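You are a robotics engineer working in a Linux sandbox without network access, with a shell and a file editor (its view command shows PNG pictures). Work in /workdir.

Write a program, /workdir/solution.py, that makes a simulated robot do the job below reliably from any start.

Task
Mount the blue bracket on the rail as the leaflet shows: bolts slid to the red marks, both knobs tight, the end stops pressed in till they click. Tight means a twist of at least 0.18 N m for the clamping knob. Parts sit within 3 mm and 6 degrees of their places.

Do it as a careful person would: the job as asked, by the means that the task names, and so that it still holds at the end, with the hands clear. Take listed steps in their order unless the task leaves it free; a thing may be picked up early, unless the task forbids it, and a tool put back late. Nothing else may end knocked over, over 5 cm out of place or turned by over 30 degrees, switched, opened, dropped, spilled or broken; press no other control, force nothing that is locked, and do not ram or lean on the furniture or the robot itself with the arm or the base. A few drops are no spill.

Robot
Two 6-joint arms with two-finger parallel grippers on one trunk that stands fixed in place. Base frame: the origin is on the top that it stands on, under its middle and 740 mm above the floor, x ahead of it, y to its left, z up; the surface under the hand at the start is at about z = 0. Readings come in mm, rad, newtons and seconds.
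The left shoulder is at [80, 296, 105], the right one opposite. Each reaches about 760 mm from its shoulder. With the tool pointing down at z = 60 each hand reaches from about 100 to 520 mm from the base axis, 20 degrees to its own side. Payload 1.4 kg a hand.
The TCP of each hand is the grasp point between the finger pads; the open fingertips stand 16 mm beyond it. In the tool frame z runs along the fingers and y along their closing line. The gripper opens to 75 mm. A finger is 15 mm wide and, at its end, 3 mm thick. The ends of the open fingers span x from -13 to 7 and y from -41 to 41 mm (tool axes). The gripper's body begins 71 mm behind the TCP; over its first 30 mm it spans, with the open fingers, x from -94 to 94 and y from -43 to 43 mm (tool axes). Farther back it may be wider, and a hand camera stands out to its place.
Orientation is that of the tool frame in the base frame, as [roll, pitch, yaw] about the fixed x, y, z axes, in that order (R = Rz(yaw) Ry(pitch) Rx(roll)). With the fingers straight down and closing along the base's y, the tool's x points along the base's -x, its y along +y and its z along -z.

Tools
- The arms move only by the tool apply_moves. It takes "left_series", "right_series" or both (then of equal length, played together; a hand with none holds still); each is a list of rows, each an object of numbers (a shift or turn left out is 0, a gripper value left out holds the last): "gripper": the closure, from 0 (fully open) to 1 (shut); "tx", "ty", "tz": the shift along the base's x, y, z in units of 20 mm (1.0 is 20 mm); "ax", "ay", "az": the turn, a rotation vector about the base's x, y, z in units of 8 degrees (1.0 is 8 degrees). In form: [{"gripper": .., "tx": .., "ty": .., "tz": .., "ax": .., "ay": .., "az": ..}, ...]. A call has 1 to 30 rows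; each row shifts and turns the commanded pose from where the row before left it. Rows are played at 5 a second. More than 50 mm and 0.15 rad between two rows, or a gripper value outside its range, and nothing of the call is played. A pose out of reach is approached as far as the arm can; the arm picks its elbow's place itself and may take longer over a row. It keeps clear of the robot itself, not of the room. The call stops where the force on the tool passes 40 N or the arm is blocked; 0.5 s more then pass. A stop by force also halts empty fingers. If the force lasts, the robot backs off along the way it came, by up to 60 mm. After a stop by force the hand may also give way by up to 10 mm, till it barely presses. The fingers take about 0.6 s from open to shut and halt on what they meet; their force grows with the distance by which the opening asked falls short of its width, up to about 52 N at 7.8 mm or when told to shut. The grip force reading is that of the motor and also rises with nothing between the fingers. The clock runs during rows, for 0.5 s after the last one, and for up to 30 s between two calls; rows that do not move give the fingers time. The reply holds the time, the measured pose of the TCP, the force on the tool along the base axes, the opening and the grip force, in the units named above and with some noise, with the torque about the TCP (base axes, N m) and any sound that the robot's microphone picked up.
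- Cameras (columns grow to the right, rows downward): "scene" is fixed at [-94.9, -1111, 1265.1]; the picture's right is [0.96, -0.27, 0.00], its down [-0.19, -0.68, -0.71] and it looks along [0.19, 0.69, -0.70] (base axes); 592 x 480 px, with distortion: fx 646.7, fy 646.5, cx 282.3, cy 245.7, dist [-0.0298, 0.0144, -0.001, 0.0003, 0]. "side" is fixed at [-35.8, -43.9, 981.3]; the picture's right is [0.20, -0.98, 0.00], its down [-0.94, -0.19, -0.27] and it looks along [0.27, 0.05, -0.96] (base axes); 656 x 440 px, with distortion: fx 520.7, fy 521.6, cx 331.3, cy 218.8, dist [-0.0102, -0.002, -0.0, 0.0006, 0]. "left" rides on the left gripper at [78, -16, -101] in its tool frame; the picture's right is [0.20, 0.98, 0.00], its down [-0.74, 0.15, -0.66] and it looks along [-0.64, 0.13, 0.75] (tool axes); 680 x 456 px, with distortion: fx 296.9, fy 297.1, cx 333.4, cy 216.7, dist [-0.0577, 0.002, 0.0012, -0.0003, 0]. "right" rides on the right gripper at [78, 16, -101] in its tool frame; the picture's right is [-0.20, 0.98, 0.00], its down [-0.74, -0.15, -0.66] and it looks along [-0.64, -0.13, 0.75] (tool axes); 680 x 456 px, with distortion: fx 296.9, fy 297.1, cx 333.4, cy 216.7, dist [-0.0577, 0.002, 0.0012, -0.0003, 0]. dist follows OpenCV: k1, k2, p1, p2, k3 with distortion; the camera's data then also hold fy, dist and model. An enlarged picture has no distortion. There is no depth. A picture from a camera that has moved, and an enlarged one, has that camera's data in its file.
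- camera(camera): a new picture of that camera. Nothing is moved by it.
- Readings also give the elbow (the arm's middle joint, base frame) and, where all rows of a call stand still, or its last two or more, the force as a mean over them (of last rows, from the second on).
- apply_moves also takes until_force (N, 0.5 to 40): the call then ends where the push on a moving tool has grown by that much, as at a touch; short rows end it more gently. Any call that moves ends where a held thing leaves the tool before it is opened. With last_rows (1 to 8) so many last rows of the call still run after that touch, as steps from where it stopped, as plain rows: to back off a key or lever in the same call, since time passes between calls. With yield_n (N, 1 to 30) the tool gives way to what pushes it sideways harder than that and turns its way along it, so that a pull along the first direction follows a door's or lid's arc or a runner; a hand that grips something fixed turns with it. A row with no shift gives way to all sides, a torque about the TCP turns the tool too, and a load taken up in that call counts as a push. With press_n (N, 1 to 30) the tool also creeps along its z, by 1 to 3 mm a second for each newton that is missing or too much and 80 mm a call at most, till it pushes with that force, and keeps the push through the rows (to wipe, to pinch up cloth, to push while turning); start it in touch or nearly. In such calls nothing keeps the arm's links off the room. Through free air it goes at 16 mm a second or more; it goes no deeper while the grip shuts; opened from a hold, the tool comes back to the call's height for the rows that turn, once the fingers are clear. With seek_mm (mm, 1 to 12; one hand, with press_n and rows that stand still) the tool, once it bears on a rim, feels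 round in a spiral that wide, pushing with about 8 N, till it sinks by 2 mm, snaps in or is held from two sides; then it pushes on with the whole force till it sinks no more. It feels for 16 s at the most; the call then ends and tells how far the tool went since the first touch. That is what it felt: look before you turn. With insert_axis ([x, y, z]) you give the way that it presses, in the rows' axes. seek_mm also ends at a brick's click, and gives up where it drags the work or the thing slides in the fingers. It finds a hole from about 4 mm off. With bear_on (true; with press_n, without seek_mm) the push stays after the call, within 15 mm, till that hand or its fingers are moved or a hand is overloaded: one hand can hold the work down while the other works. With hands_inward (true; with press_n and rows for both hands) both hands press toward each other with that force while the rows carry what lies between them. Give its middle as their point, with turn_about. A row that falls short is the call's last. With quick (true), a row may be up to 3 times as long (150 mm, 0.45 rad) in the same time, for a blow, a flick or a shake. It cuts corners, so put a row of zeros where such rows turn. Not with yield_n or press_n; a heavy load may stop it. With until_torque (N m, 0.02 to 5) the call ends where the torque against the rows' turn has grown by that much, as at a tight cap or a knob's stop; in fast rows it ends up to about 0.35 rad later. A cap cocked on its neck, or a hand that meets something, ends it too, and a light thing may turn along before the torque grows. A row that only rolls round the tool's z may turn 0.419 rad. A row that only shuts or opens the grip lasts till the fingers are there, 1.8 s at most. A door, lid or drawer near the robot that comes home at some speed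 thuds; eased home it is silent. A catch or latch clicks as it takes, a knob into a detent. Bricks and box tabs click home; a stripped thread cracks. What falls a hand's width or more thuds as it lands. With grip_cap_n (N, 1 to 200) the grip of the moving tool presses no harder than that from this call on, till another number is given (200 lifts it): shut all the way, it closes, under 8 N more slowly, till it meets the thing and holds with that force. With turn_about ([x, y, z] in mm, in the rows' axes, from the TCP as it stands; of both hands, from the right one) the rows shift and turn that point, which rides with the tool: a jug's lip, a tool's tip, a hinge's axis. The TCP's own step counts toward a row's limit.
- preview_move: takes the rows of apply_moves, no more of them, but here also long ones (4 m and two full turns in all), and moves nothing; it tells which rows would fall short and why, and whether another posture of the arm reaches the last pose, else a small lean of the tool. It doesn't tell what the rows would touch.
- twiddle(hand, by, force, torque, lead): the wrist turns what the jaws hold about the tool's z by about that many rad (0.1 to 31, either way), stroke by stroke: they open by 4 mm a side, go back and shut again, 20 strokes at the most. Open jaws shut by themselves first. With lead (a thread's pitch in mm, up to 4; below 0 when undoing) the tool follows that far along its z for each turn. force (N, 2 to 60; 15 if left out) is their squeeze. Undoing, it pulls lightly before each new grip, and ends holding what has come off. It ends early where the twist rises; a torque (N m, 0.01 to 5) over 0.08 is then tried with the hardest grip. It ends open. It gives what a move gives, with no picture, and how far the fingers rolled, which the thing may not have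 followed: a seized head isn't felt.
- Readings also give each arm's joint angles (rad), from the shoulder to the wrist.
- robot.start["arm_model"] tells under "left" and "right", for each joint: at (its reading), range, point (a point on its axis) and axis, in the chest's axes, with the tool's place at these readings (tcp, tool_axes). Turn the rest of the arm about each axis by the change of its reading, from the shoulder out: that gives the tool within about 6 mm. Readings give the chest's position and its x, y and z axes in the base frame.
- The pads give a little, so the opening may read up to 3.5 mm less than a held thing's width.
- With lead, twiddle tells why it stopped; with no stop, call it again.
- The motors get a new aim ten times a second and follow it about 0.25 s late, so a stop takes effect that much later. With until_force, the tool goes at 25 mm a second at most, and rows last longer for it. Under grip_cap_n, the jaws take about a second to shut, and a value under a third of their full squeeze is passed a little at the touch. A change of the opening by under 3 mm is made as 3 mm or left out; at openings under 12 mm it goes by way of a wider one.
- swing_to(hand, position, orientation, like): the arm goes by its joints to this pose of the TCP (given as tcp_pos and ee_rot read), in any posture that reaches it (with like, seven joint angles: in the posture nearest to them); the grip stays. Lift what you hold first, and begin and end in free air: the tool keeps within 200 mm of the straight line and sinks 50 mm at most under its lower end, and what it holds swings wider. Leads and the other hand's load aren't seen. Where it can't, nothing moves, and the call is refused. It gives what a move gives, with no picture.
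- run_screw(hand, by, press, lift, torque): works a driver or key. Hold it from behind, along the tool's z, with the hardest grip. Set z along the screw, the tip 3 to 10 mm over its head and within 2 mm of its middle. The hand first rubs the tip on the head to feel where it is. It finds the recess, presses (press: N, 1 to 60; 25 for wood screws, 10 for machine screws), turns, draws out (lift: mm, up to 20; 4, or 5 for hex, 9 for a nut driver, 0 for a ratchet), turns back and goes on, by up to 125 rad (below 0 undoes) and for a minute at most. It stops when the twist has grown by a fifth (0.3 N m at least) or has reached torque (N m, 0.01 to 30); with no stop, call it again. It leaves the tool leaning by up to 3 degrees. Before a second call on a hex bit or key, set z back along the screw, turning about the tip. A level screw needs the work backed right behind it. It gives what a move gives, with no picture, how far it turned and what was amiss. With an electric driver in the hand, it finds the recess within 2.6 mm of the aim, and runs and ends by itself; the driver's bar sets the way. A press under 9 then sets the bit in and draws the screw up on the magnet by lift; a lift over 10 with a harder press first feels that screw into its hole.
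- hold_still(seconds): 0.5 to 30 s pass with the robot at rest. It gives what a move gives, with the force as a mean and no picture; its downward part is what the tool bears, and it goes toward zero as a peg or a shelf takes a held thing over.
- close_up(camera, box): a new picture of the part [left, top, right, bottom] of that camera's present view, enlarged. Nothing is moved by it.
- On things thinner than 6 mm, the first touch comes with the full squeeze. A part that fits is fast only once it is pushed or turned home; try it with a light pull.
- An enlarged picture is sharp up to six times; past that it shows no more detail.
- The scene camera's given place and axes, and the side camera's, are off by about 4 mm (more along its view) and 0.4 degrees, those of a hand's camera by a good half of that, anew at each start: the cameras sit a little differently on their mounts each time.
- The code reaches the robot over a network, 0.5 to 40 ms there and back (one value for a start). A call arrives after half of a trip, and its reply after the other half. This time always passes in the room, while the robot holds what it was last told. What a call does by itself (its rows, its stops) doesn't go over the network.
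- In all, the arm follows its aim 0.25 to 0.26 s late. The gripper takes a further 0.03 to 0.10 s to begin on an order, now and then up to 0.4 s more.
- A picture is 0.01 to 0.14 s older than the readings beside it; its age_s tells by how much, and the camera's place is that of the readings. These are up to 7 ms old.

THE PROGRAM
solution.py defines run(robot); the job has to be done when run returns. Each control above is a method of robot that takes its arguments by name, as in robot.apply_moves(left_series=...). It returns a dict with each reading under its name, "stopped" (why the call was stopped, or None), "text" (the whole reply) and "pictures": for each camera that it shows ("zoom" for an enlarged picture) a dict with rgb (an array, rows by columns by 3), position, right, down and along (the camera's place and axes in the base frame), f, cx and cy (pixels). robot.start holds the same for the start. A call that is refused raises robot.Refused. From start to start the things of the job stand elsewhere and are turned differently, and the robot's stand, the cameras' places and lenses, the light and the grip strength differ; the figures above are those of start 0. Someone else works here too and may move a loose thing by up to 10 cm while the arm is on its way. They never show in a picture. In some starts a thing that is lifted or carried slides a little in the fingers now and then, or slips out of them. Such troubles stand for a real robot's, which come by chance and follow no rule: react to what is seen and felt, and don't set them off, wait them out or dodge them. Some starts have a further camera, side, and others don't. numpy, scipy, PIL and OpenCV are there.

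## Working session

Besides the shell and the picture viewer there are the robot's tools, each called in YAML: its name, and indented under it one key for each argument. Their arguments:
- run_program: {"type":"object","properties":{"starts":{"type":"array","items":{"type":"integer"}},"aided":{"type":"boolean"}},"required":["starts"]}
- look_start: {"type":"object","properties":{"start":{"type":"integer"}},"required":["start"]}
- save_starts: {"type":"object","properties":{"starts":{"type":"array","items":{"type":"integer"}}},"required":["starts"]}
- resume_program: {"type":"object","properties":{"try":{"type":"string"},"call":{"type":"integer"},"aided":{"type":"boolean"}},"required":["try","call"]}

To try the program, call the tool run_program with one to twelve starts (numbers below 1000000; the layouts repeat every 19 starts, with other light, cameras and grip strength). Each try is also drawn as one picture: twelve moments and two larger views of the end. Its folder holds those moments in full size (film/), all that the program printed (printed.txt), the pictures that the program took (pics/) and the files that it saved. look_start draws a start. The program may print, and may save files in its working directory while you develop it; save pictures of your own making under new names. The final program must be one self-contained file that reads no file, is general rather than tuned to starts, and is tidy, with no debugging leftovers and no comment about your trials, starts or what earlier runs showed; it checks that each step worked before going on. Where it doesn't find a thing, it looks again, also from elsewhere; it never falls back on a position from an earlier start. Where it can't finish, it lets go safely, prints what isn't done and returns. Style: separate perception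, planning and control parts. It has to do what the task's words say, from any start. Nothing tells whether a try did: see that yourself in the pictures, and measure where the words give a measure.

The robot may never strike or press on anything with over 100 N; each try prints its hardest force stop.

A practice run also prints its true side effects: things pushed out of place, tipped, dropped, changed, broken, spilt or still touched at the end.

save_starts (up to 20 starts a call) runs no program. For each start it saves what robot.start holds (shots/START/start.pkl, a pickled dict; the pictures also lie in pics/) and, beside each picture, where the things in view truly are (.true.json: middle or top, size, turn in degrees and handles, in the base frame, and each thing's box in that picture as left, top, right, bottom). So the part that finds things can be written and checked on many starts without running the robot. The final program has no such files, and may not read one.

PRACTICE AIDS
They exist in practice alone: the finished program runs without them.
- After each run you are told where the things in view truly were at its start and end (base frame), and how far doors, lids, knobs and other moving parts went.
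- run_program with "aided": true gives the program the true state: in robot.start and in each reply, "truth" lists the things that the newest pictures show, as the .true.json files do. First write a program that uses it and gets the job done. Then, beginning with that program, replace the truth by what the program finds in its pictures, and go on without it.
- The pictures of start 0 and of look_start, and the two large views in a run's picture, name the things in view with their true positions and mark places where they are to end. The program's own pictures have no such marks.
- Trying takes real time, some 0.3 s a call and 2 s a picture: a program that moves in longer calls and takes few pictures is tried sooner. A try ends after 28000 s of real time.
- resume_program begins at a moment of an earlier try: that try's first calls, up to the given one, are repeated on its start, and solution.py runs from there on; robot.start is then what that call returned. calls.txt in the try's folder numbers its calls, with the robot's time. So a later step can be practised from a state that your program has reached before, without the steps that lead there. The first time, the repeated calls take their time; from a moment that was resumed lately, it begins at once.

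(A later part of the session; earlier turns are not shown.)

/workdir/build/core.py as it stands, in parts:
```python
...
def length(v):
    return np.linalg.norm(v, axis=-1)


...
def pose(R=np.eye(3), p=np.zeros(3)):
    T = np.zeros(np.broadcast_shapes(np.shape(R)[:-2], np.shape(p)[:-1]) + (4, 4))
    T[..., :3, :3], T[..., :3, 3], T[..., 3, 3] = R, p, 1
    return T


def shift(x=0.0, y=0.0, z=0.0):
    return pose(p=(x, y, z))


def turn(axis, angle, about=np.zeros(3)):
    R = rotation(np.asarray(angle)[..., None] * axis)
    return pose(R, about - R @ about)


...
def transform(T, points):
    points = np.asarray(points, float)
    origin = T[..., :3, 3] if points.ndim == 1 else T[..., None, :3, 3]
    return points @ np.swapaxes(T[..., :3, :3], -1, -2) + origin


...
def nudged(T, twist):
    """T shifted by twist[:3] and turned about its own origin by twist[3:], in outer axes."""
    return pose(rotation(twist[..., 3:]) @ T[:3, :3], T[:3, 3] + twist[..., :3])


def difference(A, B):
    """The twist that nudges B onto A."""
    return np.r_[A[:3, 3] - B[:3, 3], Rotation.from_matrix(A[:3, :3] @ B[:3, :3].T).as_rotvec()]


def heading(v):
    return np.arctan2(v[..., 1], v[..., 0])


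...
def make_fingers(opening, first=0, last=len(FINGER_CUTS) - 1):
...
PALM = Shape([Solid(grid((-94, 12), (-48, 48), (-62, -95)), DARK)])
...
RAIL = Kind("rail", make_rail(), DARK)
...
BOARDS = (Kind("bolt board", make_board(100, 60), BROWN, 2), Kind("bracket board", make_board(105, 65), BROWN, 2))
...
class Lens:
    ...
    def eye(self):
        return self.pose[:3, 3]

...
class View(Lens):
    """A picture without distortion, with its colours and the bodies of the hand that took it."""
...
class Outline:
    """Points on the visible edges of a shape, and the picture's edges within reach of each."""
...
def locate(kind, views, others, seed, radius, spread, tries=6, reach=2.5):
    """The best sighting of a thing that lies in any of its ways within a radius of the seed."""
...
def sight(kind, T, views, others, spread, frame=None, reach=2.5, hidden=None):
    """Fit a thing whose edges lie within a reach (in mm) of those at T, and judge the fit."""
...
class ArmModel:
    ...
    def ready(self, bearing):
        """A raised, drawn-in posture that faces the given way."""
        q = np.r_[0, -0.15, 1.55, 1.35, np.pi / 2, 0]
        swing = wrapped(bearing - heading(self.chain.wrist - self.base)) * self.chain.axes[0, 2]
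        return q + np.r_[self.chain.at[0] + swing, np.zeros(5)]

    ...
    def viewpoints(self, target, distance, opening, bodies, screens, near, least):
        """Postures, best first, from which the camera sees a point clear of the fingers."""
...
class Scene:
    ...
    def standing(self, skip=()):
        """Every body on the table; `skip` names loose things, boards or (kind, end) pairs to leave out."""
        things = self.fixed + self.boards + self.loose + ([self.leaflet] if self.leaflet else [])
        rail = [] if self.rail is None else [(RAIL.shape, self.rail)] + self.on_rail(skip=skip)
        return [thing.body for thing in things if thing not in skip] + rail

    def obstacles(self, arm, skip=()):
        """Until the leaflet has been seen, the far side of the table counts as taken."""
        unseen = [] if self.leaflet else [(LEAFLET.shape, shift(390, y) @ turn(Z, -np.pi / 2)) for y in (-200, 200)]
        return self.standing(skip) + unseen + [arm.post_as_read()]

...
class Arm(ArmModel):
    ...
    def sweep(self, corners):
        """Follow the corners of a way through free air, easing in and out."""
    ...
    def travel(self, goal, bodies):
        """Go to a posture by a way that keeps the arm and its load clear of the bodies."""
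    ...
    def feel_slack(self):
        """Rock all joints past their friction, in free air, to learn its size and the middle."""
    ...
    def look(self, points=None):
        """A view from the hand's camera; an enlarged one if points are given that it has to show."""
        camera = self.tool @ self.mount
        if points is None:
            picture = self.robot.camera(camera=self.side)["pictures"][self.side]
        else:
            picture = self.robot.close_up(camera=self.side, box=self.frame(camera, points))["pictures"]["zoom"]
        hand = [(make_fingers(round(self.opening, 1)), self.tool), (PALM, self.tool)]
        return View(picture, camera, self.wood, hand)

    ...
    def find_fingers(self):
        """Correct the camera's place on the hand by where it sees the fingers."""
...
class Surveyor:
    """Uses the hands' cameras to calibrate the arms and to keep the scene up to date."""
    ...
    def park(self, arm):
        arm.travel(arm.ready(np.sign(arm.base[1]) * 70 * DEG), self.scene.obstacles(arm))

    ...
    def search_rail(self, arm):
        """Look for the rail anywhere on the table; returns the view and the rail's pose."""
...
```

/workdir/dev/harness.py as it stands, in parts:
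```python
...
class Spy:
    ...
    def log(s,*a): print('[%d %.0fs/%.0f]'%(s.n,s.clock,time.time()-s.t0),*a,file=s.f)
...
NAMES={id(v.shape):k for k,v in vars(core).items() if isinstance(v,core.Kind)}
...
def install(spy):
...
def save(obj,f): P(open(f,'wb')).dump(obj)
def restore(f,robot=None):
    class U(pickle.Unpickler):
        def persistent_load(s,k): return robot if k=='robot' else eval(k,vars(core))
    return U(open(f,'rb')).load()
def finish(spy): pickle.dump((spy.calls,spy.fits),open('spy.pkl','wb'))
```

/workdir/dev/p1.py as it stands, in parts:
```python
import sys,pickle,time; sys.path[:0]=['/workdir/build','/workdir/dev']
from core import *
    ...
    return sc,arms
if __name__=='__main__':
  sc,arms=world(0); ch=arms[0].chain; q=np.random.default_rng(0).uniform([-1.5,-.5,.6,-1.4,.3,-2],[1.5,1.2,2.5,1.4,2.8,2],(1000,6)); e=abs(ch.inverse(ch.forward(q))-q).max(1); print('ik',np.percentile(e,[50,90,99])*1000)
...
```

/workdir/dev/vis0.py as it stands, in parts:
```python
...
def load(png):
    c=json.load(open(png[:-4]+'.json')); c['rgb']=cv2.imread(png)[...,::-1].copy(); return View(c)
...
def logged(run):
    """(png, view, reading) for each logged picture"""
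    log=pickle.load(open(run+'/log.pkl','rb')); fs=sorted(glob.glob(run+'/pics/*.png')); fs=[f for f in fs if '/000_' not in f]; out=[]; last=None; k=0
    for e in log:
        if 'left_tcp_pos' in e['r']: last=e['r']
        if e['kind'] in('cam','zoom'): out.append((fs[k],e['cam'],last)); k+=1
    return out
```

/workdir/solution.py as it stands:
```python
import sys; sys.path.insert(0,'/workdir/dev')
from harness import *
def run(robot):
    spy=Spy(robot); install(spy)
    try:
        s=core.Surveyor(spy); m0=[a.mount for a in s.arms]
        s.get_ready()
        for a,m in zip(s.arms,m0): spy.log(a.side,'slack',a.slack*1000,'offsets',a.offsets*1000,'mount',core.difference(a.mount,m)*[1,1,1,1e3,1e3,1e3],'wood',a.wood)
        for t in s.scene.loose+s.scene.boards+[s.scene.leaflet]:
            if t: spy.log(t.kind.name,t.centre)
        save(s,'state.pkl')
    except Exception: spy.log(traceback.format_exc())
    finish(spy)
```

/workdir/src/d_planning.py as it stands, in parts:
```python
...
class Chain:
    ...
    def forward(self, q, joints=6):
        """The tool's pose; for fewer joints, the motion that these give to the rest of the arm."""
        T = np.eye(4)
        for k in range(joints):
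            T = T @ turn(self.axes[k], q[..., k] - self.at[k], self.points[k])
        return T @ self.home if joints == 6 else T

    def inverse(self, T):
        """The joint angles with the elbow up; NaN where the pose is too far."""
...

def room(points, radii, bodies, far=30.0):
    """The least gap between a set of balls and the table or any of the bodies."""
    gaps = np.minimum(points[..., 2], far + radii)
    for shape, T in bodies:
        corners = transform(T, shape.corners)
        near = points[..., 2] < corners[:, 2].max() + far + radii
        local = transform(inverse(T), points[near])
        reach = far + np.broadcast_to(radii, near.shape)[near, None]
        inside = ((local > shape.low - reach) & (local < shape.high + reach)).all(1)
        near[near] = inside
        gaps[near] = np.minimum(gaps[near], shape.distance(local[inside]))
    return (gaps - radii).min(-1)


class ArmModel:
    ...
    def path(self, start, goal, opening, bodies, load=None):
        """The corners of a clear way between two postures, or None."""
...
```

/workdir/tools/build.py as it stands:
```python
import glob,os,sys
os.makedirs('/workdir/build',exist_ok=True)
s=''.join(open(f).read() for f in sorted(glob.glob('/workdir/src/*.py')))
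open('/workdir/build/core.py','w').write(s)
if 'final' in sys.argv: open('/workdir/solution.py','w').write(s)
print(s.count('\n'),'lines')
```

```bash
cd /workdir; cat > dev/show.py <<'E'
"""python dev/show.py RUN out.png [pic numbers | kind names]: draws logged fits"""
import sys,glob,json,os,pickle; sys.path.insert(0,'/workdir/dev')
from harness import *
from core import *
SH={n:(getattr(core,n).shape if hasattr(core,n) else BOARDS[int(n[-1])].shape) for n in NAMES.values()}
class Run:
    def __init__(s,r):
        s.d=glob.glob(f'/workdir/runs/{r}*')[0]; s.calls,s.fits=pickle.load(open(s.d+'/spy.pkl','rb'))
        files=sorted((f for f in glob.glob(s.d+'/pics/*.png') if not os.path.basename(f).startswith('000_')),key=lambda f:int(os.path.basename(f).split('_')[0]))
        cams=[c[0] for c in s.calls if c[1] in('camera','close_up')]
        s.file=dict(zip(cams[::-1],files[::-1])); s.views={f[1]:f for f in s.fits if f[0]=='view'}
    def pic(s,n):
        f=s.file[n]; c=json.load(open(f[:-4]+'.json')); c['rgb']=cv2.imread(f)[...,::-1].copy(); return c
    def view(s,n):
        _,_,side,P,wood,opening,tool,reading=s.views[n][:8]
        v=View(s.pic(n),P,wood,[(make_fingers(round(opening,1)),tool),(PALM,tool)]); v.n=n; v.tool=tool; v.opening=opening; v.side=side; v.reading=reading; return v
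    def shape(s,nm,n): return SH.get(nm) or make_fingers(round(s.views[n][5],1),0,4)
    def others(s,f): return [(s.shape(a,f[1][0]),T) for a,T in f[8] if a]
def draw(v,items,others=(),im=None,col=(0,255,0),hand=True):
    im=np.clip(v.image,0,255).astype(np.uint8)[...,::-1].copy() if im is None else im
    h=v.hand
    if not hand: v.hand=[]
    for sh,T in items:
        o=Outline(sh,T,v,list(others),3,spacing=3)
        for x,y in np.rint(o.pixels).astype(int): im[y,x]=col
    v.hand=h
    return im
def tile(ims,out,cols=2,w=680):
    ims=[cv2.resize(i,(w,int(w*456/680)),interpolation=cv2.INTER_AREA) for i in ims]
    while len(ims)%cols: ims.append(ims[0]*0)
    cv2.imwrite(out,np.vstack([np.hstack(ims[i:i+cols]) for i in range(0,len(ims),cols)]))
if __name__=='__main__':
    r=Run(sys.argv[1]); sel=sys.argv[3:]; ims=[]
    ns=[n for n in r.views if str(n) in sel or any(f[0]=='fit' and f[1][0]==n and f[3] in sel for f in r.fits)]
    for n in ns:
        v=r.view(n); im=draw(v,v.hand[:1],col=(255,0,255),hand=False); txt=str(n)
        last={}
        for f in r.fits:
            if f[0]=='fit' and f[1][0]==n: last[f[3],tuple(np.round(f[4][:3,3]/15))]=f
        for f in last.values():
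            im=draw(v,[(r.shape(f[3],n),f[4])],r.others(f),im,hand=f[3]!='FINGERS'); txt+=' %s %.2f/%.2f'%(f[3][:4],f[5],f[6])
        cv2.putText(im,txt,(4,20),0,0.65,(0,255,255),2); ims.append(im)
    c=1 if len(ims)==1 else 2 if len(ims)<=6 else 3 if len(ims)<=12 else 4
    tile(ims,sys.argv[2],c,[680,680,520,420][c-1]); print(ns)
E
sed -i 's/def room(points, radii, bodies, far=30.0)/def room(points, radii, bodies, far=40.0)/' src/d_planning.py; python tools/build.py; mkdir -p tmp; python dev/show.py 013_start0 tmp/a.png FINGERS
```

```text
1388 lines
[1, 8]
```

View /workdir/tmp/a.png

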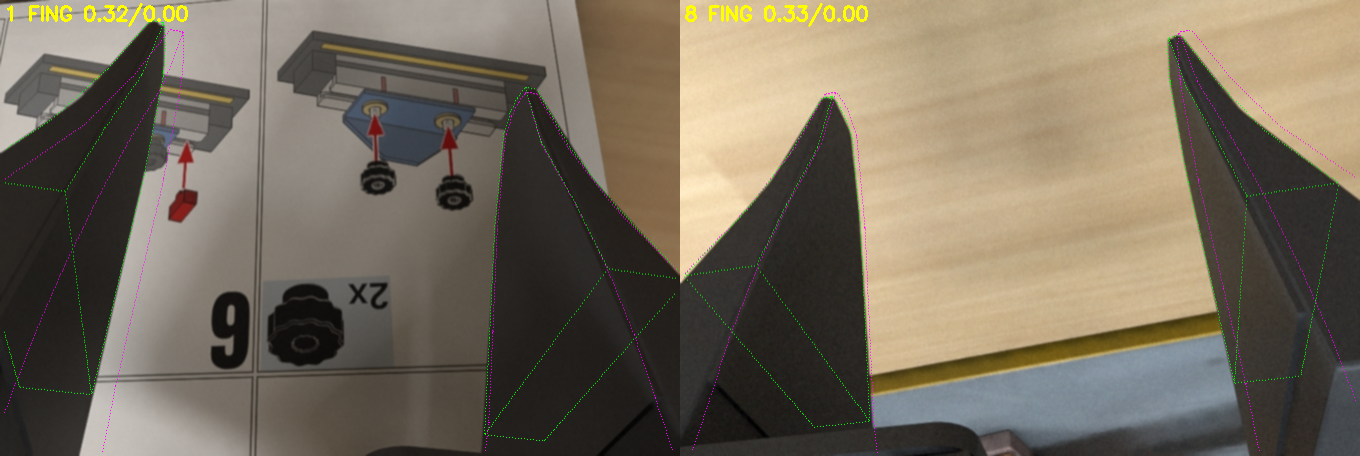

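run_program:
  starts: [0]

```text
start 0: the program ran to its end; ended at 190 s after 122 calls; force stops 0; side effects: none; picture: runs/014_start0/film.png
truly, at the start (base frame, mm): slotted rail middle [198.0, 47.0, 27.0], turned 179.0 degrees; angle bracket middle [297.0, -205.0, 35.0], turned -90.0 degrees; short slot bolt middle [326.0, 322.0, 28.0], turned 74.0 degrees; gold washer middle [226.0, 305.0, 23.0], turned -111.0 degrees; short slot bolt middle [286.0, 302.0, 28.0], turned -78.0 degrees; gold washer middle [201.0, 239.0, 23.0], turned -111.0 degrees; clamping knob middle [209.0, -149.0, 24.0], turned -54.0 degrees; end stop middle [237.0, -315.0, 24.0], turned -90.0 degrees; clamping knob middle [236.0, -262.0, 24.0], turned 109.0 degrees; end stop middle [297.0, -315.0, 24.0], turned -90.0 degrees; rail leaflet middle [540.0, 120.0, 133.0], turned -74.0 degrees; bracket board middle [265.0, -240.0, 10.0], turned -90.0 degrees; short bolt board middle [250.0, 285.0, 12.0], turned -111.0 degrees
truly, at the end (base frame, mm): slotted rail middle [198.0, 47.0, 27.0], turned 179.0 degrees; angle bracket middle [297.0, -205.0, 35.0], turned -90.0 degrees; short slot bolt middle [326.0, 322.0, 28.0], turned 74.0 degrees; gold washer middle [226.0, 305.0, 23.0], turned -111.0 degrees; short slot bolt middle [286.0, 302.0, 28.0], turned -78.0 degrees; gold washer middle [201.0, 239.0, 23.0], turned -111.0 degrees; clamping knob middle [209.0, -149.0, 24.0], turned -54.0 degrees; end stop middle [237.0, -315.0, 24.0], turned -90.0 degrees; clamping knob middle [236.0, -262.0, 24.0], turned 109.0 degrees; end stop middle [297.0, -315.0, 24.0], turned -90.0 degrees; short bolt board middle [250.0, 285.0, 12.0], turned -111.0 degrees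; blue cloth middle [135.0, -682.0, 20.0], its own corners [[141.0, -562.0, 1.0], [179.0, -674.0, 3.0], [58.0, -740.0, 1.0], [79.0, -615.0, 1.0]], 29% lying open; rail leaflet middle [540.0, 120.0, 133.0], turned -74.0 degrees; bracket board middle [265.0, -240.0, 10.0], turned -90.0 degrees
```

```bash
cd /workdir; cat $(ls -d runs/* | tail -1)/dev.log | cut -c1-170 | head -120
```

```text
[1 0s/1]     fit FINGERS pic 1 sup 0.32 col 0.00 strain 7.3 score 0.28 [403.2 217.1 143.7] tilt 179.4 0.1s
[8 14s/12]     fit FINGERS pic 8 sup 0.33 col 0.00 strain 2.3 score 0.32 [ 417.7 -296.   135.6] tilt 178.9 0.1s
[16 32s/28]     locate RAIL pic 16 sup 0.63 col 0.86 strain 0.1 score 0.97 [201.4  47.7  27.1] tilt 1.1 0.7s
[19 42s/37]     sight RAIL pic 19 sup 0.72 col 0.81 strain 4.6 score 1.02 [193.7  38.8  28.7] tilt 2.2 0.1s
[21 45s/41]     sight RAIL pic 21 sup 0.67 col 0.90 strain 0.4 score 1.03 [192.6  44.8  29.4] tilt 0.6 0.1s
[24 56s/50]     sight RAIL pic 24 sup 0.71 col 0.90 strain 0.6 score 1.06 [190.9  48.9  24.9] tilt 0.8 0.1s
[26 58s/54]     sight RAIL pic 26 sup 0.69 col 0.89 strain 0.1 score 1.05 [192.7  48.2  24.6] tilt 0.3 0.1s
[28 61s/57]     sight RAIL pic 28 sup 0.67 col 0.88 strain 0.1 score 1.02 [192.3  48.   24.9] tilt 0.2 0.1s
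[30 64s/60]     sight RAIL pic 30 sup 0.70 col 0.91 strain 0.3 score 1.06 [192.   47.3  25.3] tilt 0.5 0.1s
[33 74s/70]     locate RAIL pic 33 sup 0.50 col 0.79 strain 1.1 score 0.81 [199.9  31.6  13.9] tilt 3.0 0.7s
[36 84s/79]     sight RAIL pic 36 sup 0.67 col 0.78 strain 0.6 score 0.98 [204.3  54.3  31.9] tilt 0.5 0.1s
[38 87s/82]     sight RAIL pic 38 sup 0.67 col 0.83 strain 0.2 score 1.00 [204.7  53.7  30.1] tilt 0.4 0.0s
[41 97s/90]     sight RAIL pic 41 sup 0.63 col 0.82 strain 1.0 score 0.96 [204.1  51.2  23.8] tilt 1.0 0.1s
[43 99s/93]     sight RAIL pic 43 sup 0.65 col 0.83 strain 0.2 score 0.98 [204.2  52.   24.3] tilt 0.4 0.1s
[45 102s/96]     sight RAIL pic 45 sup 0.67 col 0.82 strain 0.1 score 1.00 [204.2  52.2  25. ] tilt 0.3 0.1s
[47 104s/99]     sight RAIL pic 47 sup 0.65 col 0.82 strain 0.1 score 0.98 [203.9  53.4  26. ] tilt 0.4 0.1s
[49 109s/104]     sight LEAFLET pic 49 sup 0.80 col 0.62 strain 0.1 score 1.05 [548.8 135.2 133.7] tilt 0.1 0.0s
[52 114s/109]     locate BOLT pic 52 sup 0.00 col 0.00 strain 0.0 score 0.00 [ 0.  0. 16.] tilt 0.0 0.1s
[53 114s/110]     locate BRACKET pic 53 sup 0.69 col 0.95 strain 1.3 score 1.06 [ 312.6 -197.2   33. ] tilt 1.1 0.4s
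[53 114s/110]     settled BRACKET pic 53 sup 0.68 col 0.95 strain 3.6 score 1.04 [ 312.3 -197.3   33.4] tilt 0.6 0.0s
[54 114s/112]     locate KNOB pic 54 sup 0.31 col 0.68 strain 2.7 score 0.57 [ 221.1 -143.6   24.2] tilt 3.1 0.3s
[55 114s/113]     locate KNOB pic 55 sup 0.19 col 0.66 strain 0.7 score 0.45 [ 266.8 -266.5   20.5] tilt 91.4 0.2s
[56 114s/114]     locate KNOB pic 56 sup 0.12 col 0.45 strain 0.4 score 0.30 [ 149.6 -396.5   22.2] tilt 87.2 0.2s
[57 114s/115]     locate KNOB pic 57 sup 0.07 col 0.28 strain 0.4 score 0.18 [  92.6 -221.3   19.4] tilt 63.2 0.3s
[60 118s/119]     locate BOLT pic 60 sup 0.15 col 0.23 strain 0.1 score 0.25 [ 104.4 -368.3   12.3] tilt 93.8 0.2s
[61 118s/120]     locate BOLT pic 61 sup 0.17 col 0.24 strain 1.5 score 0.25 [ 221.1 -146.4    5.8] tilt 92.9 0.2s
[62 118s/121]     locate BOLT pic 62 sup 0.06 col 0.53 strain 0.2 score 0.28 [485.3 -22.7  13.8] tilt 107.3 0.2s
[63 118s/122]     locate KNOB pic 63 sup 0.11 col 0.35 strain 0.2 score 0.24 [ 103.6 -364.6   21.8] tilt 91.6 0.2s
[64 118s/123]     locate KNOB pic 64 sup 0.41 col 0.41 strain 0.6 score 0.57 [ 221.1 -143.9   22. ] tilt 0.7 0.3s
[65 118s/125]     locate KNOB pic 65 sup 0.04 col 0.09 strain 0.2 score 0.08 [  87.  -214.    18.2] tilt 2.0 0.2s
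[68 123s/129]     locate BOLT pic 68 sup 0.10 col 0.23 strain 1.7 score 0.18 [  92.  -216.2   10.3] tilt 91.4 0.2s
[69 123s/129]     locate BOLT pic 69 sup 0.12 col 0.25 strain 0.5 score 0.22 [ 213.9 -143.2   12.9] tilt 96.1 0.2s
[70 123s/131]     locate KNOB pic 70 sup 0.34 col 0.62 strain 0.1 score 0.59 [ 249.6 -257.6   18.8] tilt 1.1 0.3s
[71 123s/132]     locate KNOB pic 71 sup 0.39 col 0.52 strain 1.0 score 0.60 [ 218.8 -143.7   19.8] tilt 0.6 0.2s
[72 123s/133]     locate KNOB pic 72 sup 0.04 col 0.13 strain 0.2 score 0.09 [  78.7 -219.1   19.3] tilt 63.2 0.2s
[73 123s/134]     locate KNOB pic 73 sup 0.07 col 0.00 strain 0.7 score 0.07 [ 301.5 -170.4   19.7] tilt 62.1 0.2s
[74 123s/135]     locate STOP pic 74 sup 0.63 col 0.98 strain 0.4 score 1.02 [ 252.1 -310.8   19.1] tilt 2.0 0.2s
[74 123s/135]     settled STOP pic 74 sup 0.63 col 0.98 strain 0.4 score 1.02 [ 252.1 -310.8   19.1] tilt 2.0 0.0s
[75 123s/136]     locate STOP pic 75 sup 0.63 col 0.98 strain 0.2 score 1.02 [ 312.5 -308.6   18.4] tilt 1.4 0.2s
[75 123s/136]     settled STOP pic 75 sup 0.63 col 0.98 strain 0.2 score 1.02 [ 312.5 -308.6   18.4] tilt 1.4 0.0s
[80 136s/147]     locate BOLT pic 80 sup 0.11 col 0.27 strain 0.5 score 0.22 [ 219.8 -151.6   20.7] tilt 1.1 0.2s
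[81 136s/148]     locate BOLT pic 81 sup 0.00 col 0.00 strain 0.0 score 0.00 [ 0.  0. 16.] tilt 0.0 0.1s
[82 136s/149]     locate BOLT pic 82 sup 0.07 col 0.44 strain 0.0 score 0.24 [ 25.3 -34.5  12.6] tilt 93.8 0.2s
[83 136s/150]     locate KNOB pic 83 sup 0.39 col 0.83 strain 2.6 score 0.71 [ 225.3 -144.1   24.8] tilt 2.6 0.3s
[83 136s/150]     settled KNOB pic 83 sup 0.38 col 0.84 strain 0.9 score 0.71 [ 225.2 -143.6   25. ] tilt 0.1 0.0s
[84 136s/151]     locate KNOB pic 84 sup 0.27 col 0.74 strain 8.2 score 0.52 [ 258.2 -260.    30. ] tilt 177.9 0.3s
[85 136s/153]     locate KNOB pic 85 sup 0.05 col 0.45 strain 1.1 score 0.23 [ 31.3 -37.9  21.8] tilt 94.4 0.2s
[86 136s/154]     locate KNOB pic 86 sup 0.05 col 0.25 strain 0.3 score 0.15 [  81.5 -213.    20.1] tilt 63.1 0.2s
[91 149s/163]     locate BOLT pic 91 sup 0.10 col 0.34 strain 0.7 score 0.23 [ 249.9 -242.7   15.8] tilt 109.2 0.2s
[92 149s/164]     locate BOLT pic 92 sup 0.14 col 0.53 strain 0.3 score 0.35 [ 209.9 -587.    12.2] tilt 95.4 0.2s
[93 149s/165]     locate BOLT pic 93 sup 0.05 col 0.16 strain 0.3 score 0.11 [  67.4 -380.9   13.9] tilt 92.6 0.2s
[94 149s/166]     locate KNOB pic 94 sup 0.31 col 0.53 strain 1.4 score 0.51 [ 248.2 -253.9   19.4] tilt 2.6 0.2s
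[95 149s/167]     locate KNOB pic 95 sup 0.00 col 0.00 strain 0.0 score 0.00 [ 0.  -0.  11.8] tilt 0.0 0.1s
[96 149s/168]     locate KNOB pic 96 sup 0.07 col 0.25 strain 0.2 score 0.17 [ 101.9 -365.4   22.1] tilt 88.9 0.3s
[100 159s/176]     locate BOLT pic 100 sup 0.16 col 0.17 strain 0.9 score 0.22 [ 58.  206.6  21.5] tilt 0.7 0.2s
[101 159s/177]     locate KNOB pic 101 sup 0.06 col 0.27 strain 0.2 score 0.16 [ 61.2 215.7  18.7] tilt 64.3 0.3s
[104 162s/182]     locate KNOB pic 104 sup 0.06 col 0.26 strain 0.3 score 0.16 [ 70.7 217.6  18.6] tilt 63.7 0.2s
[107 166s/185]     locate BOLT pic 107 sup 0.41 col 0.77 strain 0.9 score 0.72 [322.7 338.1  20.8] tilt 1.3 0.2s
[107 166s/185]     settled BOLT pic 107 sup 0.39 col 0.76 strain 1.1 score 0.69 [324.  340.4  16.4] tilt 0.4 0.0s
[108 166s/186]     locate BOLT pic 108 sup 0.48 col 0.82 strain 0.3 score 0.81 [282.7 317.1  20.8] tilt 0.7 0.2s
[108 166s/186]     settled BOLT pic 108 sup 0.48 col 0.82 strain 0.3 score 0.81 [282.7 317.1  20.8] tilt 0.7 0.0s
[109 166s/187]     locate WASHER pic 109 sup 0.48 col 0.74 strain 2.0 score 0.77 [199.6 248.1  20.6] tilt 1.7 0.0s
[109 166s/187]     settled WASHER pic 109 sup 0.49 col 0.75 strain 0.8 score 0.78 [199.7 247.8  22. ] tilt 0.0 0.0s
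[110 166s/188]     locate WASHER pic 110 sup 0.59 col 0.78 strain 5.3 score 0.88 [221.5 314.2  21.9] tilt 6.1 0.0s
[110 166s/188]     settled WASHER pic 110 sup 0.59 col 0.78 strain 5.3 score 0.88 [221.5 314.2  21.9] tilt 6.1 0.0s
[111 166s/189]     locate KNOB pic 111 sup 0.10 col 0.25 strain 1.0 score 0.19 [ 66.6 218.4  20.7] tilt 64.9 0.2s
[116 178s/199]     locate KNOB pic 116 sup 0.07 col 0.29 strain 0.5 score 0.18 [ 67.4 217.3  19.4] tilt 61.2 0.3s
[117 178s/200]     locate KNOB pic 117 sup 0.10 col 0.32 strain 0.3 score 0.23 [48.3  4.9 21.3] tilt 89.9 0.2s
[122 190s/211]     locate KNOB pic 122 sup 0.04 col 0.24 strain 0.5 score 0.13 [ 70.5 380.4  23.2] tilt 90.9 0.3s
[122 190s/211]     locate BOARD0 pic 115 sup 0.29 col 0.35 strain 2.0 score 0.42 [248.1 294.3   4.9] tilt 0.1 0.1s
[122 190s/211]     locate BOARD1 pic 115 sup 0.12 col 0.32 strain 0.5 score 0.24 [248.8 287.8   5.8] tilt 0.1 0.1s
[122 190s/211]     locate BOARD0 pic 67 sup 0.29 col 0.27 strain 1.7 score 0.39 [ 272.1 -236.9    5.6] tilt 0.0 0.1s
[122 190s/211]     locate BOARD1 pic 67 sup 0.30 col 0.49 strain 3.1 score 0.48 [ 277.  -233.2    4.5] tilt 0.1 0.2s
[122 190s/211] left slack [ 7.6 14.8 16.6 14.7 13.1 15.1] offsets [-45.3  -3.9  13.9   3.5 -19.6 -43.5] mount [-4.5  2.7  4.4 -2.4  4.  -1. ] wood (0.47489356994628906, -
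[122 190s/211] right slack [ 7.6 10.4 18.  16.4 14.5 14.7] offsets [ 22.   -1.5  -5.7 -61.  -24.1  35.2] mount [ 1.8  2.5 -1.1  5.1 -0.4 -1. ] wood (0.32959938049316406, 
[122 190s/211] bracket [ 312.3 -197.3   33.4]
[122 190s/211] end stop [ 252.1 -310.8   19.1]
[122 190s/211] end stop [ 312.5 -308.6   18.4]
[122 190s/211] knob [ 225.2 -143.6   25. ]
[122 190s/211] bolt [324.  340.4  16.4]
[122 190s/211] bolt [282.7 317.1  20.8]
[122 190s/211] washer [199.7 247.8  22. ]
[122 190s/211] washer [221.5 314.2  21.9]
[122 190s/211] bolt board [248.1 294.3   4.9]
[122 190s/211] bracket board [ 277.  -233.2    4.5]
[122 190s/211] leaflet [548.8 135.2 133.7]
```

```bash
cd /workdir; cat > dev/c1.py <<'E'
import sys; sys.path.insert(0,'/workdir/dev')
from show import *
r=Run(sys.argv[1]); S=restore(r.d+'/state.pkl'); rail=shift(198,47)@turn(Z,179*DEG)
start=pickle.load(open('/workdir/shots/0/start.pkl','rb'))
for a in S.arms:
    print(a.side,'base',a.base,'est',a.offsets*1000, 'rail yaw',heading(S.scene.rail[:3,0])/DEG)
    for by,q,seen in S.sightings:
        if by is a:
            tool=rail@inverse(a.mount@seen); t2=S.scene.rail@inverse(a.mount@seen)
            print(' q',np.round(q*100).astype(int),'off',(a.chain.inverse(tool)-q)*1000,'res',(a.chain.inverse(t2)-q-a.offsets)*1000,'dist %.0f'%length(transform(seen,(0,0,54))))
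E
python dev/c1.py 014; python dev/show.py 014 tmp/a.png 16 19 21 24 26 28 30 33 36 38 41 43
```

```text
left base [ 60.  300.1   0. ] est [-45.3  -3.9  13.9   3.5 -19.6 -43.5] rail yaw -179.00404482398883
 q [ 44 -28 203 109  98 145] off [-10.6  -1.   10.5  -0.4 -23.6 -43. ] res [-3.3 -6.   2.7  1.1 -4.9 -3.3] dist 260
 q [ 145   -5  205  108  210 -170] off [-15.5   6.4  12.8  -2.9 -16.1 -49.6] res [ 1.6  4.   4.8 -2.3  3.7  1.4] dist 189
 q [ 188  -38  231  109  210 -178] off [-25.1   3.7  18.7  -4.3 -20.8 -59. ] res [-1.7  5.3  6.   0.5  0.1 -0.9] dist 198
 q [ 60  -7 207 123 109 141] off [ -6.1   0.3   5.1  -3.8 -16.9 -37.9] res [ 3.2 -5.4  0.  -5.8  2.8  4.1] dist 191
 q [ 40  10 189 120 108 147] off [ -7.3   5.8  -1.2   4.6 -22.1 -41. ] res [ 0.4  1.1 -5.6  1.7 -2.4 -0.7] dist 205
 q [ 41 -10 210 105 108 178] off [ -8.4   9.3  -2.    4.6 -22.9 -43.3] res [-1.1  4.3 -8.   3.9 -3.6 -3.5] dist 202
 q [ 59 -28 224 113 108 169] off [ -8.2   0.6   4.9  -0.9 -16.  -38.5] res [ 0.6 -5.6 -1.8 -0.4  3.5  3. ] dist 192
right base [  60.  -299.9    0. ] est [ 22.   -1.5  -5.7 -61.  -24.1  35.2] rail yaw -179.00404482398883
 q [ 65 -11 192 107  96 138] off [ 31.  -70.5  47.5 -78.   -4.7  85.8] res [ 2.7 -1.3 -6.6  2.9  5.3  2.9] dist 283
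 q [ 145   32  168  115  210 -171] off [ 39.3  -0.1   1.9 -31.8 -19.9  99.2] res [-0.8  5.6  2.4  0.6  2.3  3.4] dist 189
 q [ 158   21  170  127  184 -185] off [ 44.3   3.2  -2.2 -47.4 -23.7  95. ] res [-0.8  4.   4.5 -1.1 -0.9  0. ] dist 181
 q [ 83  19 186 113 108 161] off [  30.7  -64.2   65.2 -100.5  -22.8   82.1] res [ 0.8 -5.5  4.1 -5.8 -1.  -2.2] dist 189
 q [ 64  28 173 112 108 170] off [ 17.6 -65.3  70.6 -93.1 -22.7  68.8] res [-0.   0.4 -4.9  2.1 -1.6 -1.3] dist 207
 q [ 64  28 172 113 108 169] off [ 18.1 -64.9  70.3 -92.9 -22.6  69.3] res [ 0.6  0.8 -5.7  2.6 -1.3 -0.7] dist 207
 q [ 83  18 186 114 108 161] off [ 27.8 -63.   63.7 -98.4 -23.2  83.2] res [-2.1 -4.1  2.5 -3.7 -0.9 -1.2] dist 189
[16, 19, 21, 24, 26, 28, 30, 33, 36, 38, 41, 43]
```

View /workdir/tmp/a.png

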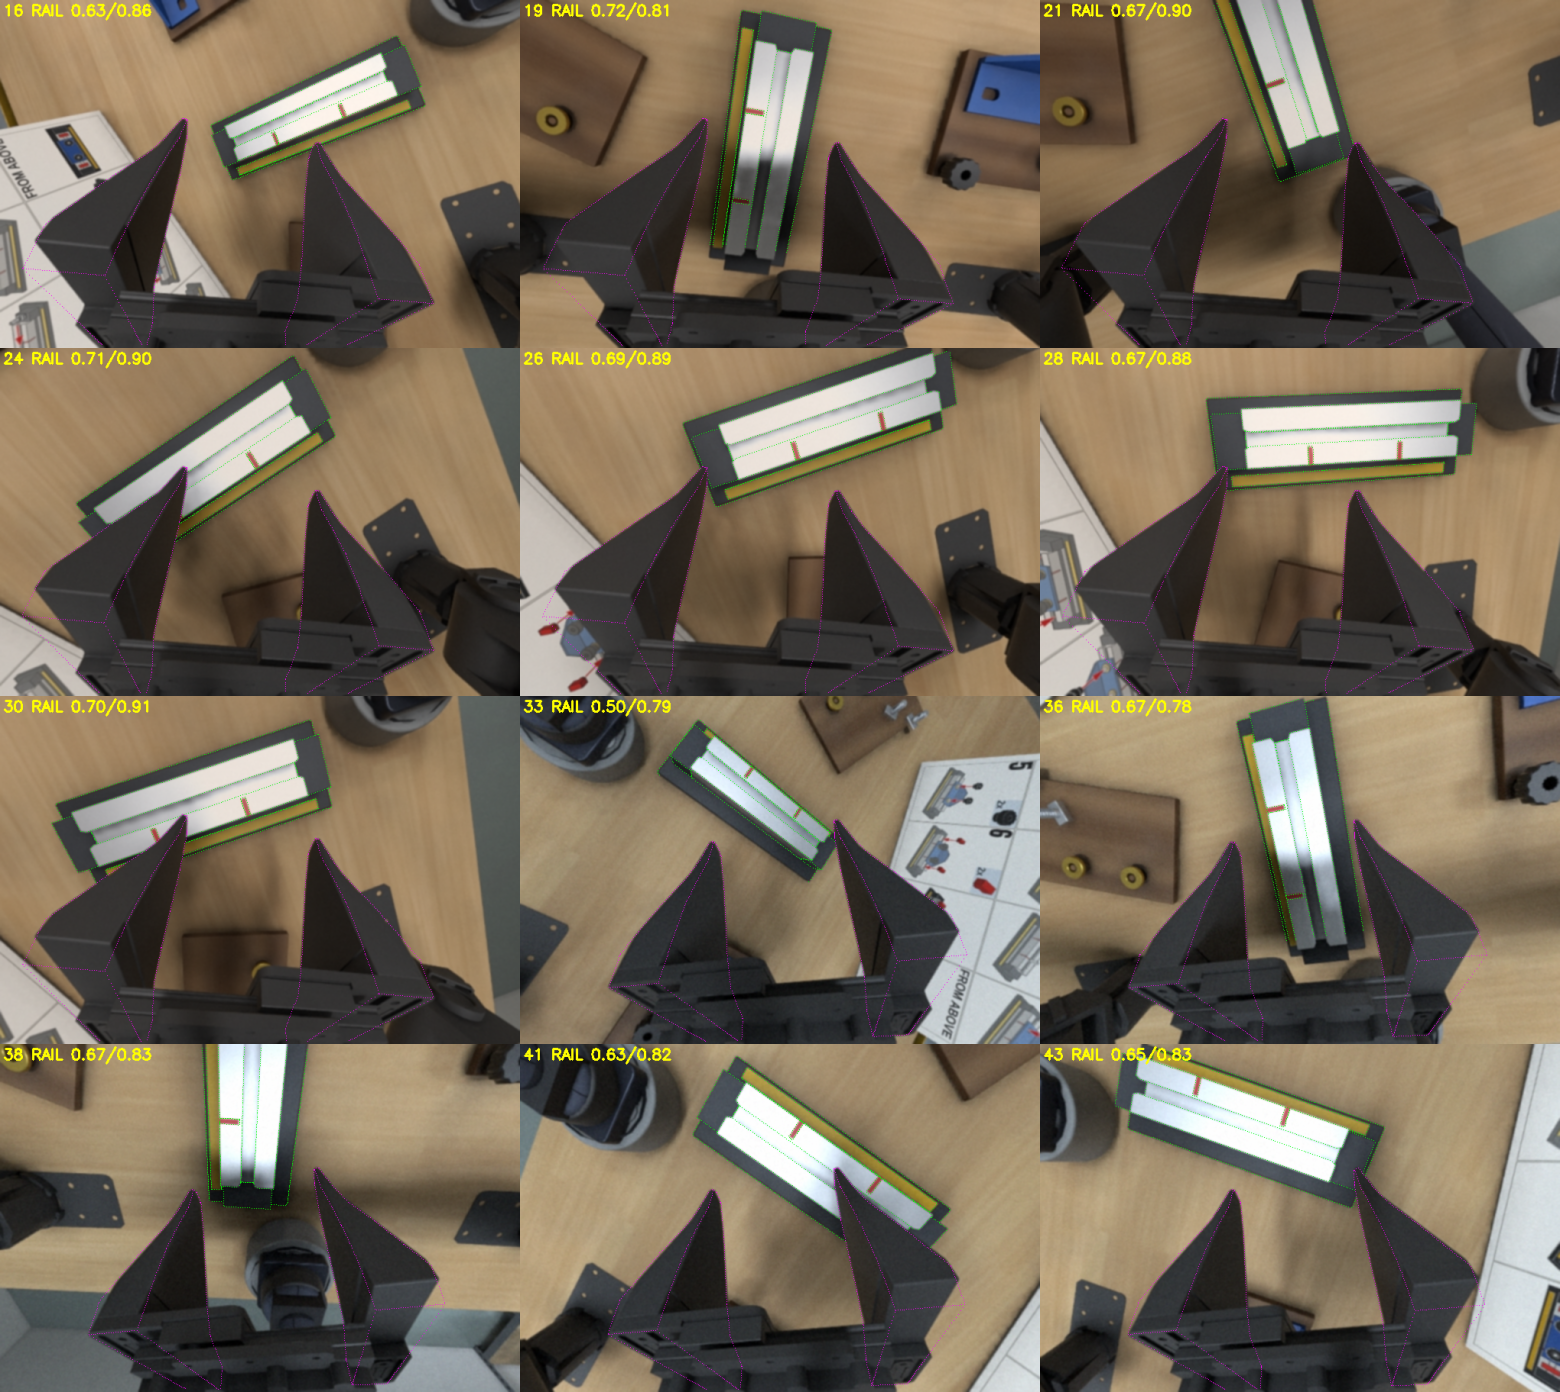

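```bash
cd /workdir; cat dev/kin0.py | cut -c1-200; ls dev; ls runs; python - <<'E'
import pickle,numpy as np
for i in (0,1,2,13):
    s=pickle.load(open(f'/workdir/shots/{i}/start.pkl','rb'))
    print(i,s['chest position'],[s['arm_model'][h]['point'][0] for h in('left','right')],s['left_tcp_pos'],s['right_tcp_pos'])
print(s['arm_model']['right'])
E
```

```text
import numpy as np
from scipy.spatial.transform import Rotation as Rot
J=[0,1,3,4,5,6]
def pose(R=None,p=None):
    T=np.eye(4)
    if R is not None: T[:3,:3]=R
    if p is not None: T[:3,3]=p
    return T
def rv(v): return Rot.from_rotvec(v).as_matrix()
def logR(R): return Rot.from_matrix(R).as_rotvec()
def read_pose(r,h): return pose(Rot.from_euler('xyz',r[h+'_ee_rot']).as_matrix(), r[h+'_tcp_pos'])
class Kin:
    def __init__(s,start,h):
        m=start['arm_model'][h]; c=np.array(start['chest position'])
        s.at=np.array(m['at'])[J]; s.rng=np.array(m['range'])[J]
        s.pt=np.array(m['point'])[J]+c; a=np.array(m['axis'])[J]; s.ax=a/np.linalg.norm(a,axis=1)[:,None]
        R=np.array(m['tool_axes']).T; u,_,v=np.linalg.svd(R)
        s.T0=pose(u@v,np.array(m['tcp'])+c)
    def fk(s,q):
        T=np.eye(4); Jm=np.zeros((6,6)); P=[];A=[]
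        for i in range(6):
            A.append(T[:3,:3]@s.ax[i]); P.append(T[:3,:3]@s.pt[i]+T[:3,3])
            R=rv(s.ax[i]*(q[i]-s.at[i])); T=T@pose(R,s.pt[i]-R@s.pt[i])
        T=T@s.T0
        for i in range(6): Jm[:3,i]=np.cross(A[i],T[:3,3]-P[i]); Jm[3:,i]=A[i]
        return T,Jm
    def ik(s,T,q):
        q=np.array(q,float)
        for _ in range(30):
            F,Jm=s.fk(q); e=np.r_[T[:3,3]-F[:3,3],logR(T[:3,:3]@F[:3,:3].T)]
            d=np.linalg.solve(Jm,e); q+=d*min(1,0.5/max(1e-9,abs(d).max()))
            if abs(d).max()<1e-7: break
        return q
DOWN=np.diag([-1.,1,-1])
def down(yaw_deg,p,tilt=(0,0,0)): return pose(rv(np.radians(tilt))@rv([0,0,np.radians(yaw_deg)])@DOWN,p)
class Dev:
    def __init__(s,robot):
        s.r=robot; s.last=robot.start; s.cmd={h:read_pose(robot.start,h) for h in('left','right')}; s.log=[]; s.n=0
    def rec(s,kind,r,**k):
        s.n+=1; d={a:b for a,b in r.items() if a!='pictures'}
        d['pics']={c:{a:b for a,b in p.items() if a!='rgb'} for c,p in r['pictures'].items()}
        s.log.append(dict(n=s.n,kind=kind,r=d,cmd={h:c.copy() for h,c in s.cmd.items()},**k))
        if 'left_tcp_pos' in r: s.last=r
        return r
    def go(s,h,T,step=30,still=1,grip=None,**k):
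        C=s.cmd[h]; d=T[:3,3]-C[:3,3]; w=logR(T[:3,:3]@C[:3,:3].T)
        n=int(max(1,np.ceil(np.linalg.norm(d)/step),np.ceil(np.linalg.norm(w)/0.14)))
        row=dict(zip(('tx','ty','tz','ax','ay','az'),map(float,np.r_[d/n/20,np.degrees(w)/n/8])))
        if grip is not None: row['gripper']=grip
        rows=[row]*n+[dict(tx=0)]*still
        s.cmd[h]=T.copy()
        for i in range(0,len(rows),30): r=s.rec('move',s.r.apply_moves(**{h+'_series':rows[i:i+30]},**k))
        if r['stopped'] or 'out of reach' in r['text']: print(s.n,'!!',r['stopped'],[l for l in r['text'].split('\n') if 'reach' in l])
        return r
    def cam(s,c): return s.rec('cam',s.r.camera(camera=c),cam=c)
    def zoom(s,c,box): return s.rec('zoom',s.r.close_up(camera=c,box=[int(b) for b in box]),cam=c,box=box)
    def save(s):
        import pickle; pickle.dump(s.log,open('log.pkl','wb'))
__pycache__
a_geometry.py
c1.py
fing0.pkl
fing1.pkl
harness.py
kin0.py
kinobs.pkl
models0.py
models1.py
p1.py
parts0.pkl
railfit.pkl
railposes.pkl
show.py
t1.py
t10.py
t2.py
t3.py
t4.py
t5.py
t6.py
t7.py
t8.py
t9.py
truth.py
vis0.py
002_start0
003_start0
004_start5
005_start0
006_start0
007_start0
008_start0
009_start0
010_start0
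011_start13
011_start8
012_start0
013_start0
013_start13
014_start0
0 [0.0, 0.1, 105.2] [[60.0, 300.0, -40.9], [60.0, -300.0, -40.9]] [387.2, 220.0, 129.5] [395.6, -293.9, 127.7]
1 [0.1, -0.1, 105.1] [[60.0, 300.0, -40.9], [60.0, -300.0, -40.9]] [398.1, 294.0, 117.6] [398.6, -295.0, 125.6]
2 [0.2, 0.0, 105.1] [[60.0, 300.0, -40.9], [60.0, -300.0, -40.9]] [396.7, 294.4, 110.7] [397.9, -294.3, 123.9]
13 [-0.1, 0.1, 105.0] [[60.0, 300.0, -40.9], [60.0, -300.0, -40.9]] [398.2, 293.8, 117.3] [397.9, -294.4, 124.9]
{'at': [0.0103, 0.44244, 0.0, 1.28369, 1.42541, 1.56085, 0.01169], 'range': [[-2.58309, 3.01942], [-1.53589, 2.05949], [0.0, 0.0], [0.03491, 3.05433], [-1.53589, 1.53589], [0.03491, 3.10669], [-2.05949, 2.05949]], 'point': [[60.0, -300.0, -40.9], [80.0, -299.8, 0.0], [80.0, -299.8, 0.0], [193.0, -298.6, 238.6], [444.3, -296.0, 260.0], [483.1, -295.7, 185.6], [443.2, -295.7, 150.7]], 'axis': [[0.0, 0.0, 1.0], [-0.0103, 0.9999, 0.0], [0.0, 0.0, 0.0], [-0.0103, 0.9999, 0.0], [-0.0103, 0.9999, 0.0], [-0.9999, -0.0103, 0.01], [-0.0101, 0.0098, -0.9999]], 'slides': [False, False, False, False, False, False, False], 'tcp': [397.9, -294.4, 20.1], 'tool_axes': [[-0.9999, 0.0015, 0.0102], [0.0016, 1.0, 0.0098], [-0.0101, 0.0098, -0.9999]]}
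```

```bash
cd /workdir; cat > dev/c2.py <<'E'
import sys; sys.path.insert(0,'/workdir/dev')
from show import *
r=Run(sys.argv[1]); S=restore(r.d+'/state.pkl'); rail=shift(198,47)@turn(Z,179*DEG)
for a in S.arms:
    q,seen=map(np.array,zip(*[(q,s) for by,q,s in S.sightings if by is a]))
    for name,pb in(('none',[1e-3]*3+[1e-6]*2),('shift',[20]*3+[1e-6]*2),('tilt',[20]*3+[.03]*2)):
        def f(x):
            B=nudged(pose(p=a.base),np.r_[x[12:17],0])@pose(p=-a.base)
            tools=inverse(B)@rail@inverse(nudged(np.eye(4),x[6:12])@a.mount@seen)
            return np.r_[((a.chain.inverse(tools)-q-x[:6])/0.003).ravel(),x/np.r_[[.05]*6,[1]*3,[.004]*3,pb]]
        s=least_squares(f,np.zeros(17),x_scale='jac'); x=s.x
        print(a.side,name,'rms %.1f'%(3*np.sqrt((s.fun[:-17]**2).mean())),'off',x[:6]*1000,'mount',x[6:9],x[9:12]*1000,'base',x[12:15],x[15:]*1000)
    print('  tool true - read:',*[np.round(difference(rail@inverse(a.mount@s),a.chain.forward(qq))*[1,1,1,57,57,57],1) for qq,s in zip(q,seen)],sep='\n   ')
E
python dev/c2.py 014
```

```text
left none rms 3.6 off [-13.6   3.5   8.8   0.3 -19.5 -45.4] mount [ 1.4 -0.3  0.3] [-1.8  0.8  0.5] base [ 0. -0. -0.] [ 0. -0.]
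left shift rms 3.2 off [ -9.9  -4.  -14.8  31.3 -19.4 -42.3] mount [ 0.8 -0.1  0.1] [0.  0.6 0.3] base [ 1.4 -0.4 -7.3] [ 0. -0.]
left tilt rms 2.2 off [ -8.4   4.8  -3.5  22.8 -30.2 -40.6] mount [ 0.7  0.1 -0. ] [ 0.2 -4.4  0.2] base [ 5.7 -0.2 -6.1] [ -2.6 -17. ]
  tool true - read:
   [-2.7  1.5 -0.7 -1.  -0.5 -1.7]
   [ 1.7  2.3 -6.9  2.2  1.1 -1.6]
   [ 3.   2.7 -8.3  2.8  0.  -1.6]
   [-1.3  0.3  0.7 -1.5 -0.1 -1.5]
   [-1.4  0.   1.5 -1.5 -0.  -1.6]
   [-1.6 -0.3  0.8 -1.2 -0.  -1.8]
   [-1.7  0.6  0.5 -1.1 -0.2 -1.5]
right none rms 7.6 off [ 31.3 -35.4  29.6 -67.9 -21.5  73.7] mount [-2.5 -3.3 -0.4] [-16.3  -1.1   2.8] base [-0. -0.  0.] [-0. -0.]
right shift rms 2.9 off [-14.6   6.   -8.6 -65.9 -24.   33.4] mount [0.5 0.3 0.7] [0.2 0.1 0. ] base [-20.4  -2.8   2. ] [-0. -0.]
right tilt rms 2.4 off [-14.5   2.3  -4.7 -66.6 -35.9  34.4] mount [0.3 0.2 0.5] [-0.9  1.1  0.1] base [-17.3  -3.9   2.2] [ -8.4 -10.2]
  tool true - read:
   [-7.1  6.8 10.2  3.  -1.4 -2. ]
   [-15.4   7.7  -2.6   4.6   0.7  -2.7]
   [-17.7  10.3  -1.8   4.    1.4  -2.7]
   [-7.2 10.2  5.6  3.5 -1.3 -2.3]
   [-4.3  7.5  7.3  3.1 -1.6 -2.3]
   [-4.3  7.7  7.2  3.1 -1.6 -2.4]
   [-6.2  9.9  5.4  3.3 -1.2 -2.6]
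```

```bash
cd /workdir; cat > solution.py <<'E'
import sys; sys.path.insert(0,'/workdir/dev')
from harness import *
from core import *
def run(robot):
    spy=Spy(robot); install(spy)
    try:
        s=core.Surveyor(spy); data=[]
        for arm in s.arms:
            arm.find_fingers(); arm.sweep([arm.joints, arm.ready(heading(arm.tool[:3, 3] - arm.base))]); arm.feel_slack(); s.park(arm)
        for arm in s.arms:
            view,seen=s.search_rail(arm); s.scene.rail=seen; corr=np.eye(4)
            bodies=s.scene.obstacles(arm)
            Q=np.array([q for d in(170,240,320) for x in(-40,40) for q in arm.viewpoints(transform(seen,(x,0,55)),d,75,bodies,s.scene.standing(),arm.joints,30)])
            ch=[arm.joints]; w=np.array([1.5,2,2,2,2,.6])
            for _ in range(30): ch.append(Q[length((Q[:,None]-np.array(ch))*w).min(1).argmax()])
            left=ch[1:]; spy.log(len(Q),'candidates')
            while left:
                q=left.pop(int(np.argmin(length(np.array(left)-arm.joints))))
                try: arm.travel(q,bodies)
                except Trouble as e: spy.log(e); continue
                view=arm.look(); f=core.sight(RAIL,s.scene.rail,[view],[],(12,12,12,.04,.04,.04),reach=14)
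                if f.support<0.5: f=core.locate(RAIL,[view],[],seen[:3,3]*(1,1,0),60,(20,20,20,.1,.1,.1),4,10)
                data.append((arm.side,arm.reading,arm.command,inverse(view.pose)@f.pose,f.support,arm.mount,spy.n))
        pickle.dump(data,open('cal.pkl','wb')); save(s,'state.pkl')
    except Exception: spy.log(traceback.format_exc())
    finish(spy)
E
```

```text
(no output)
```

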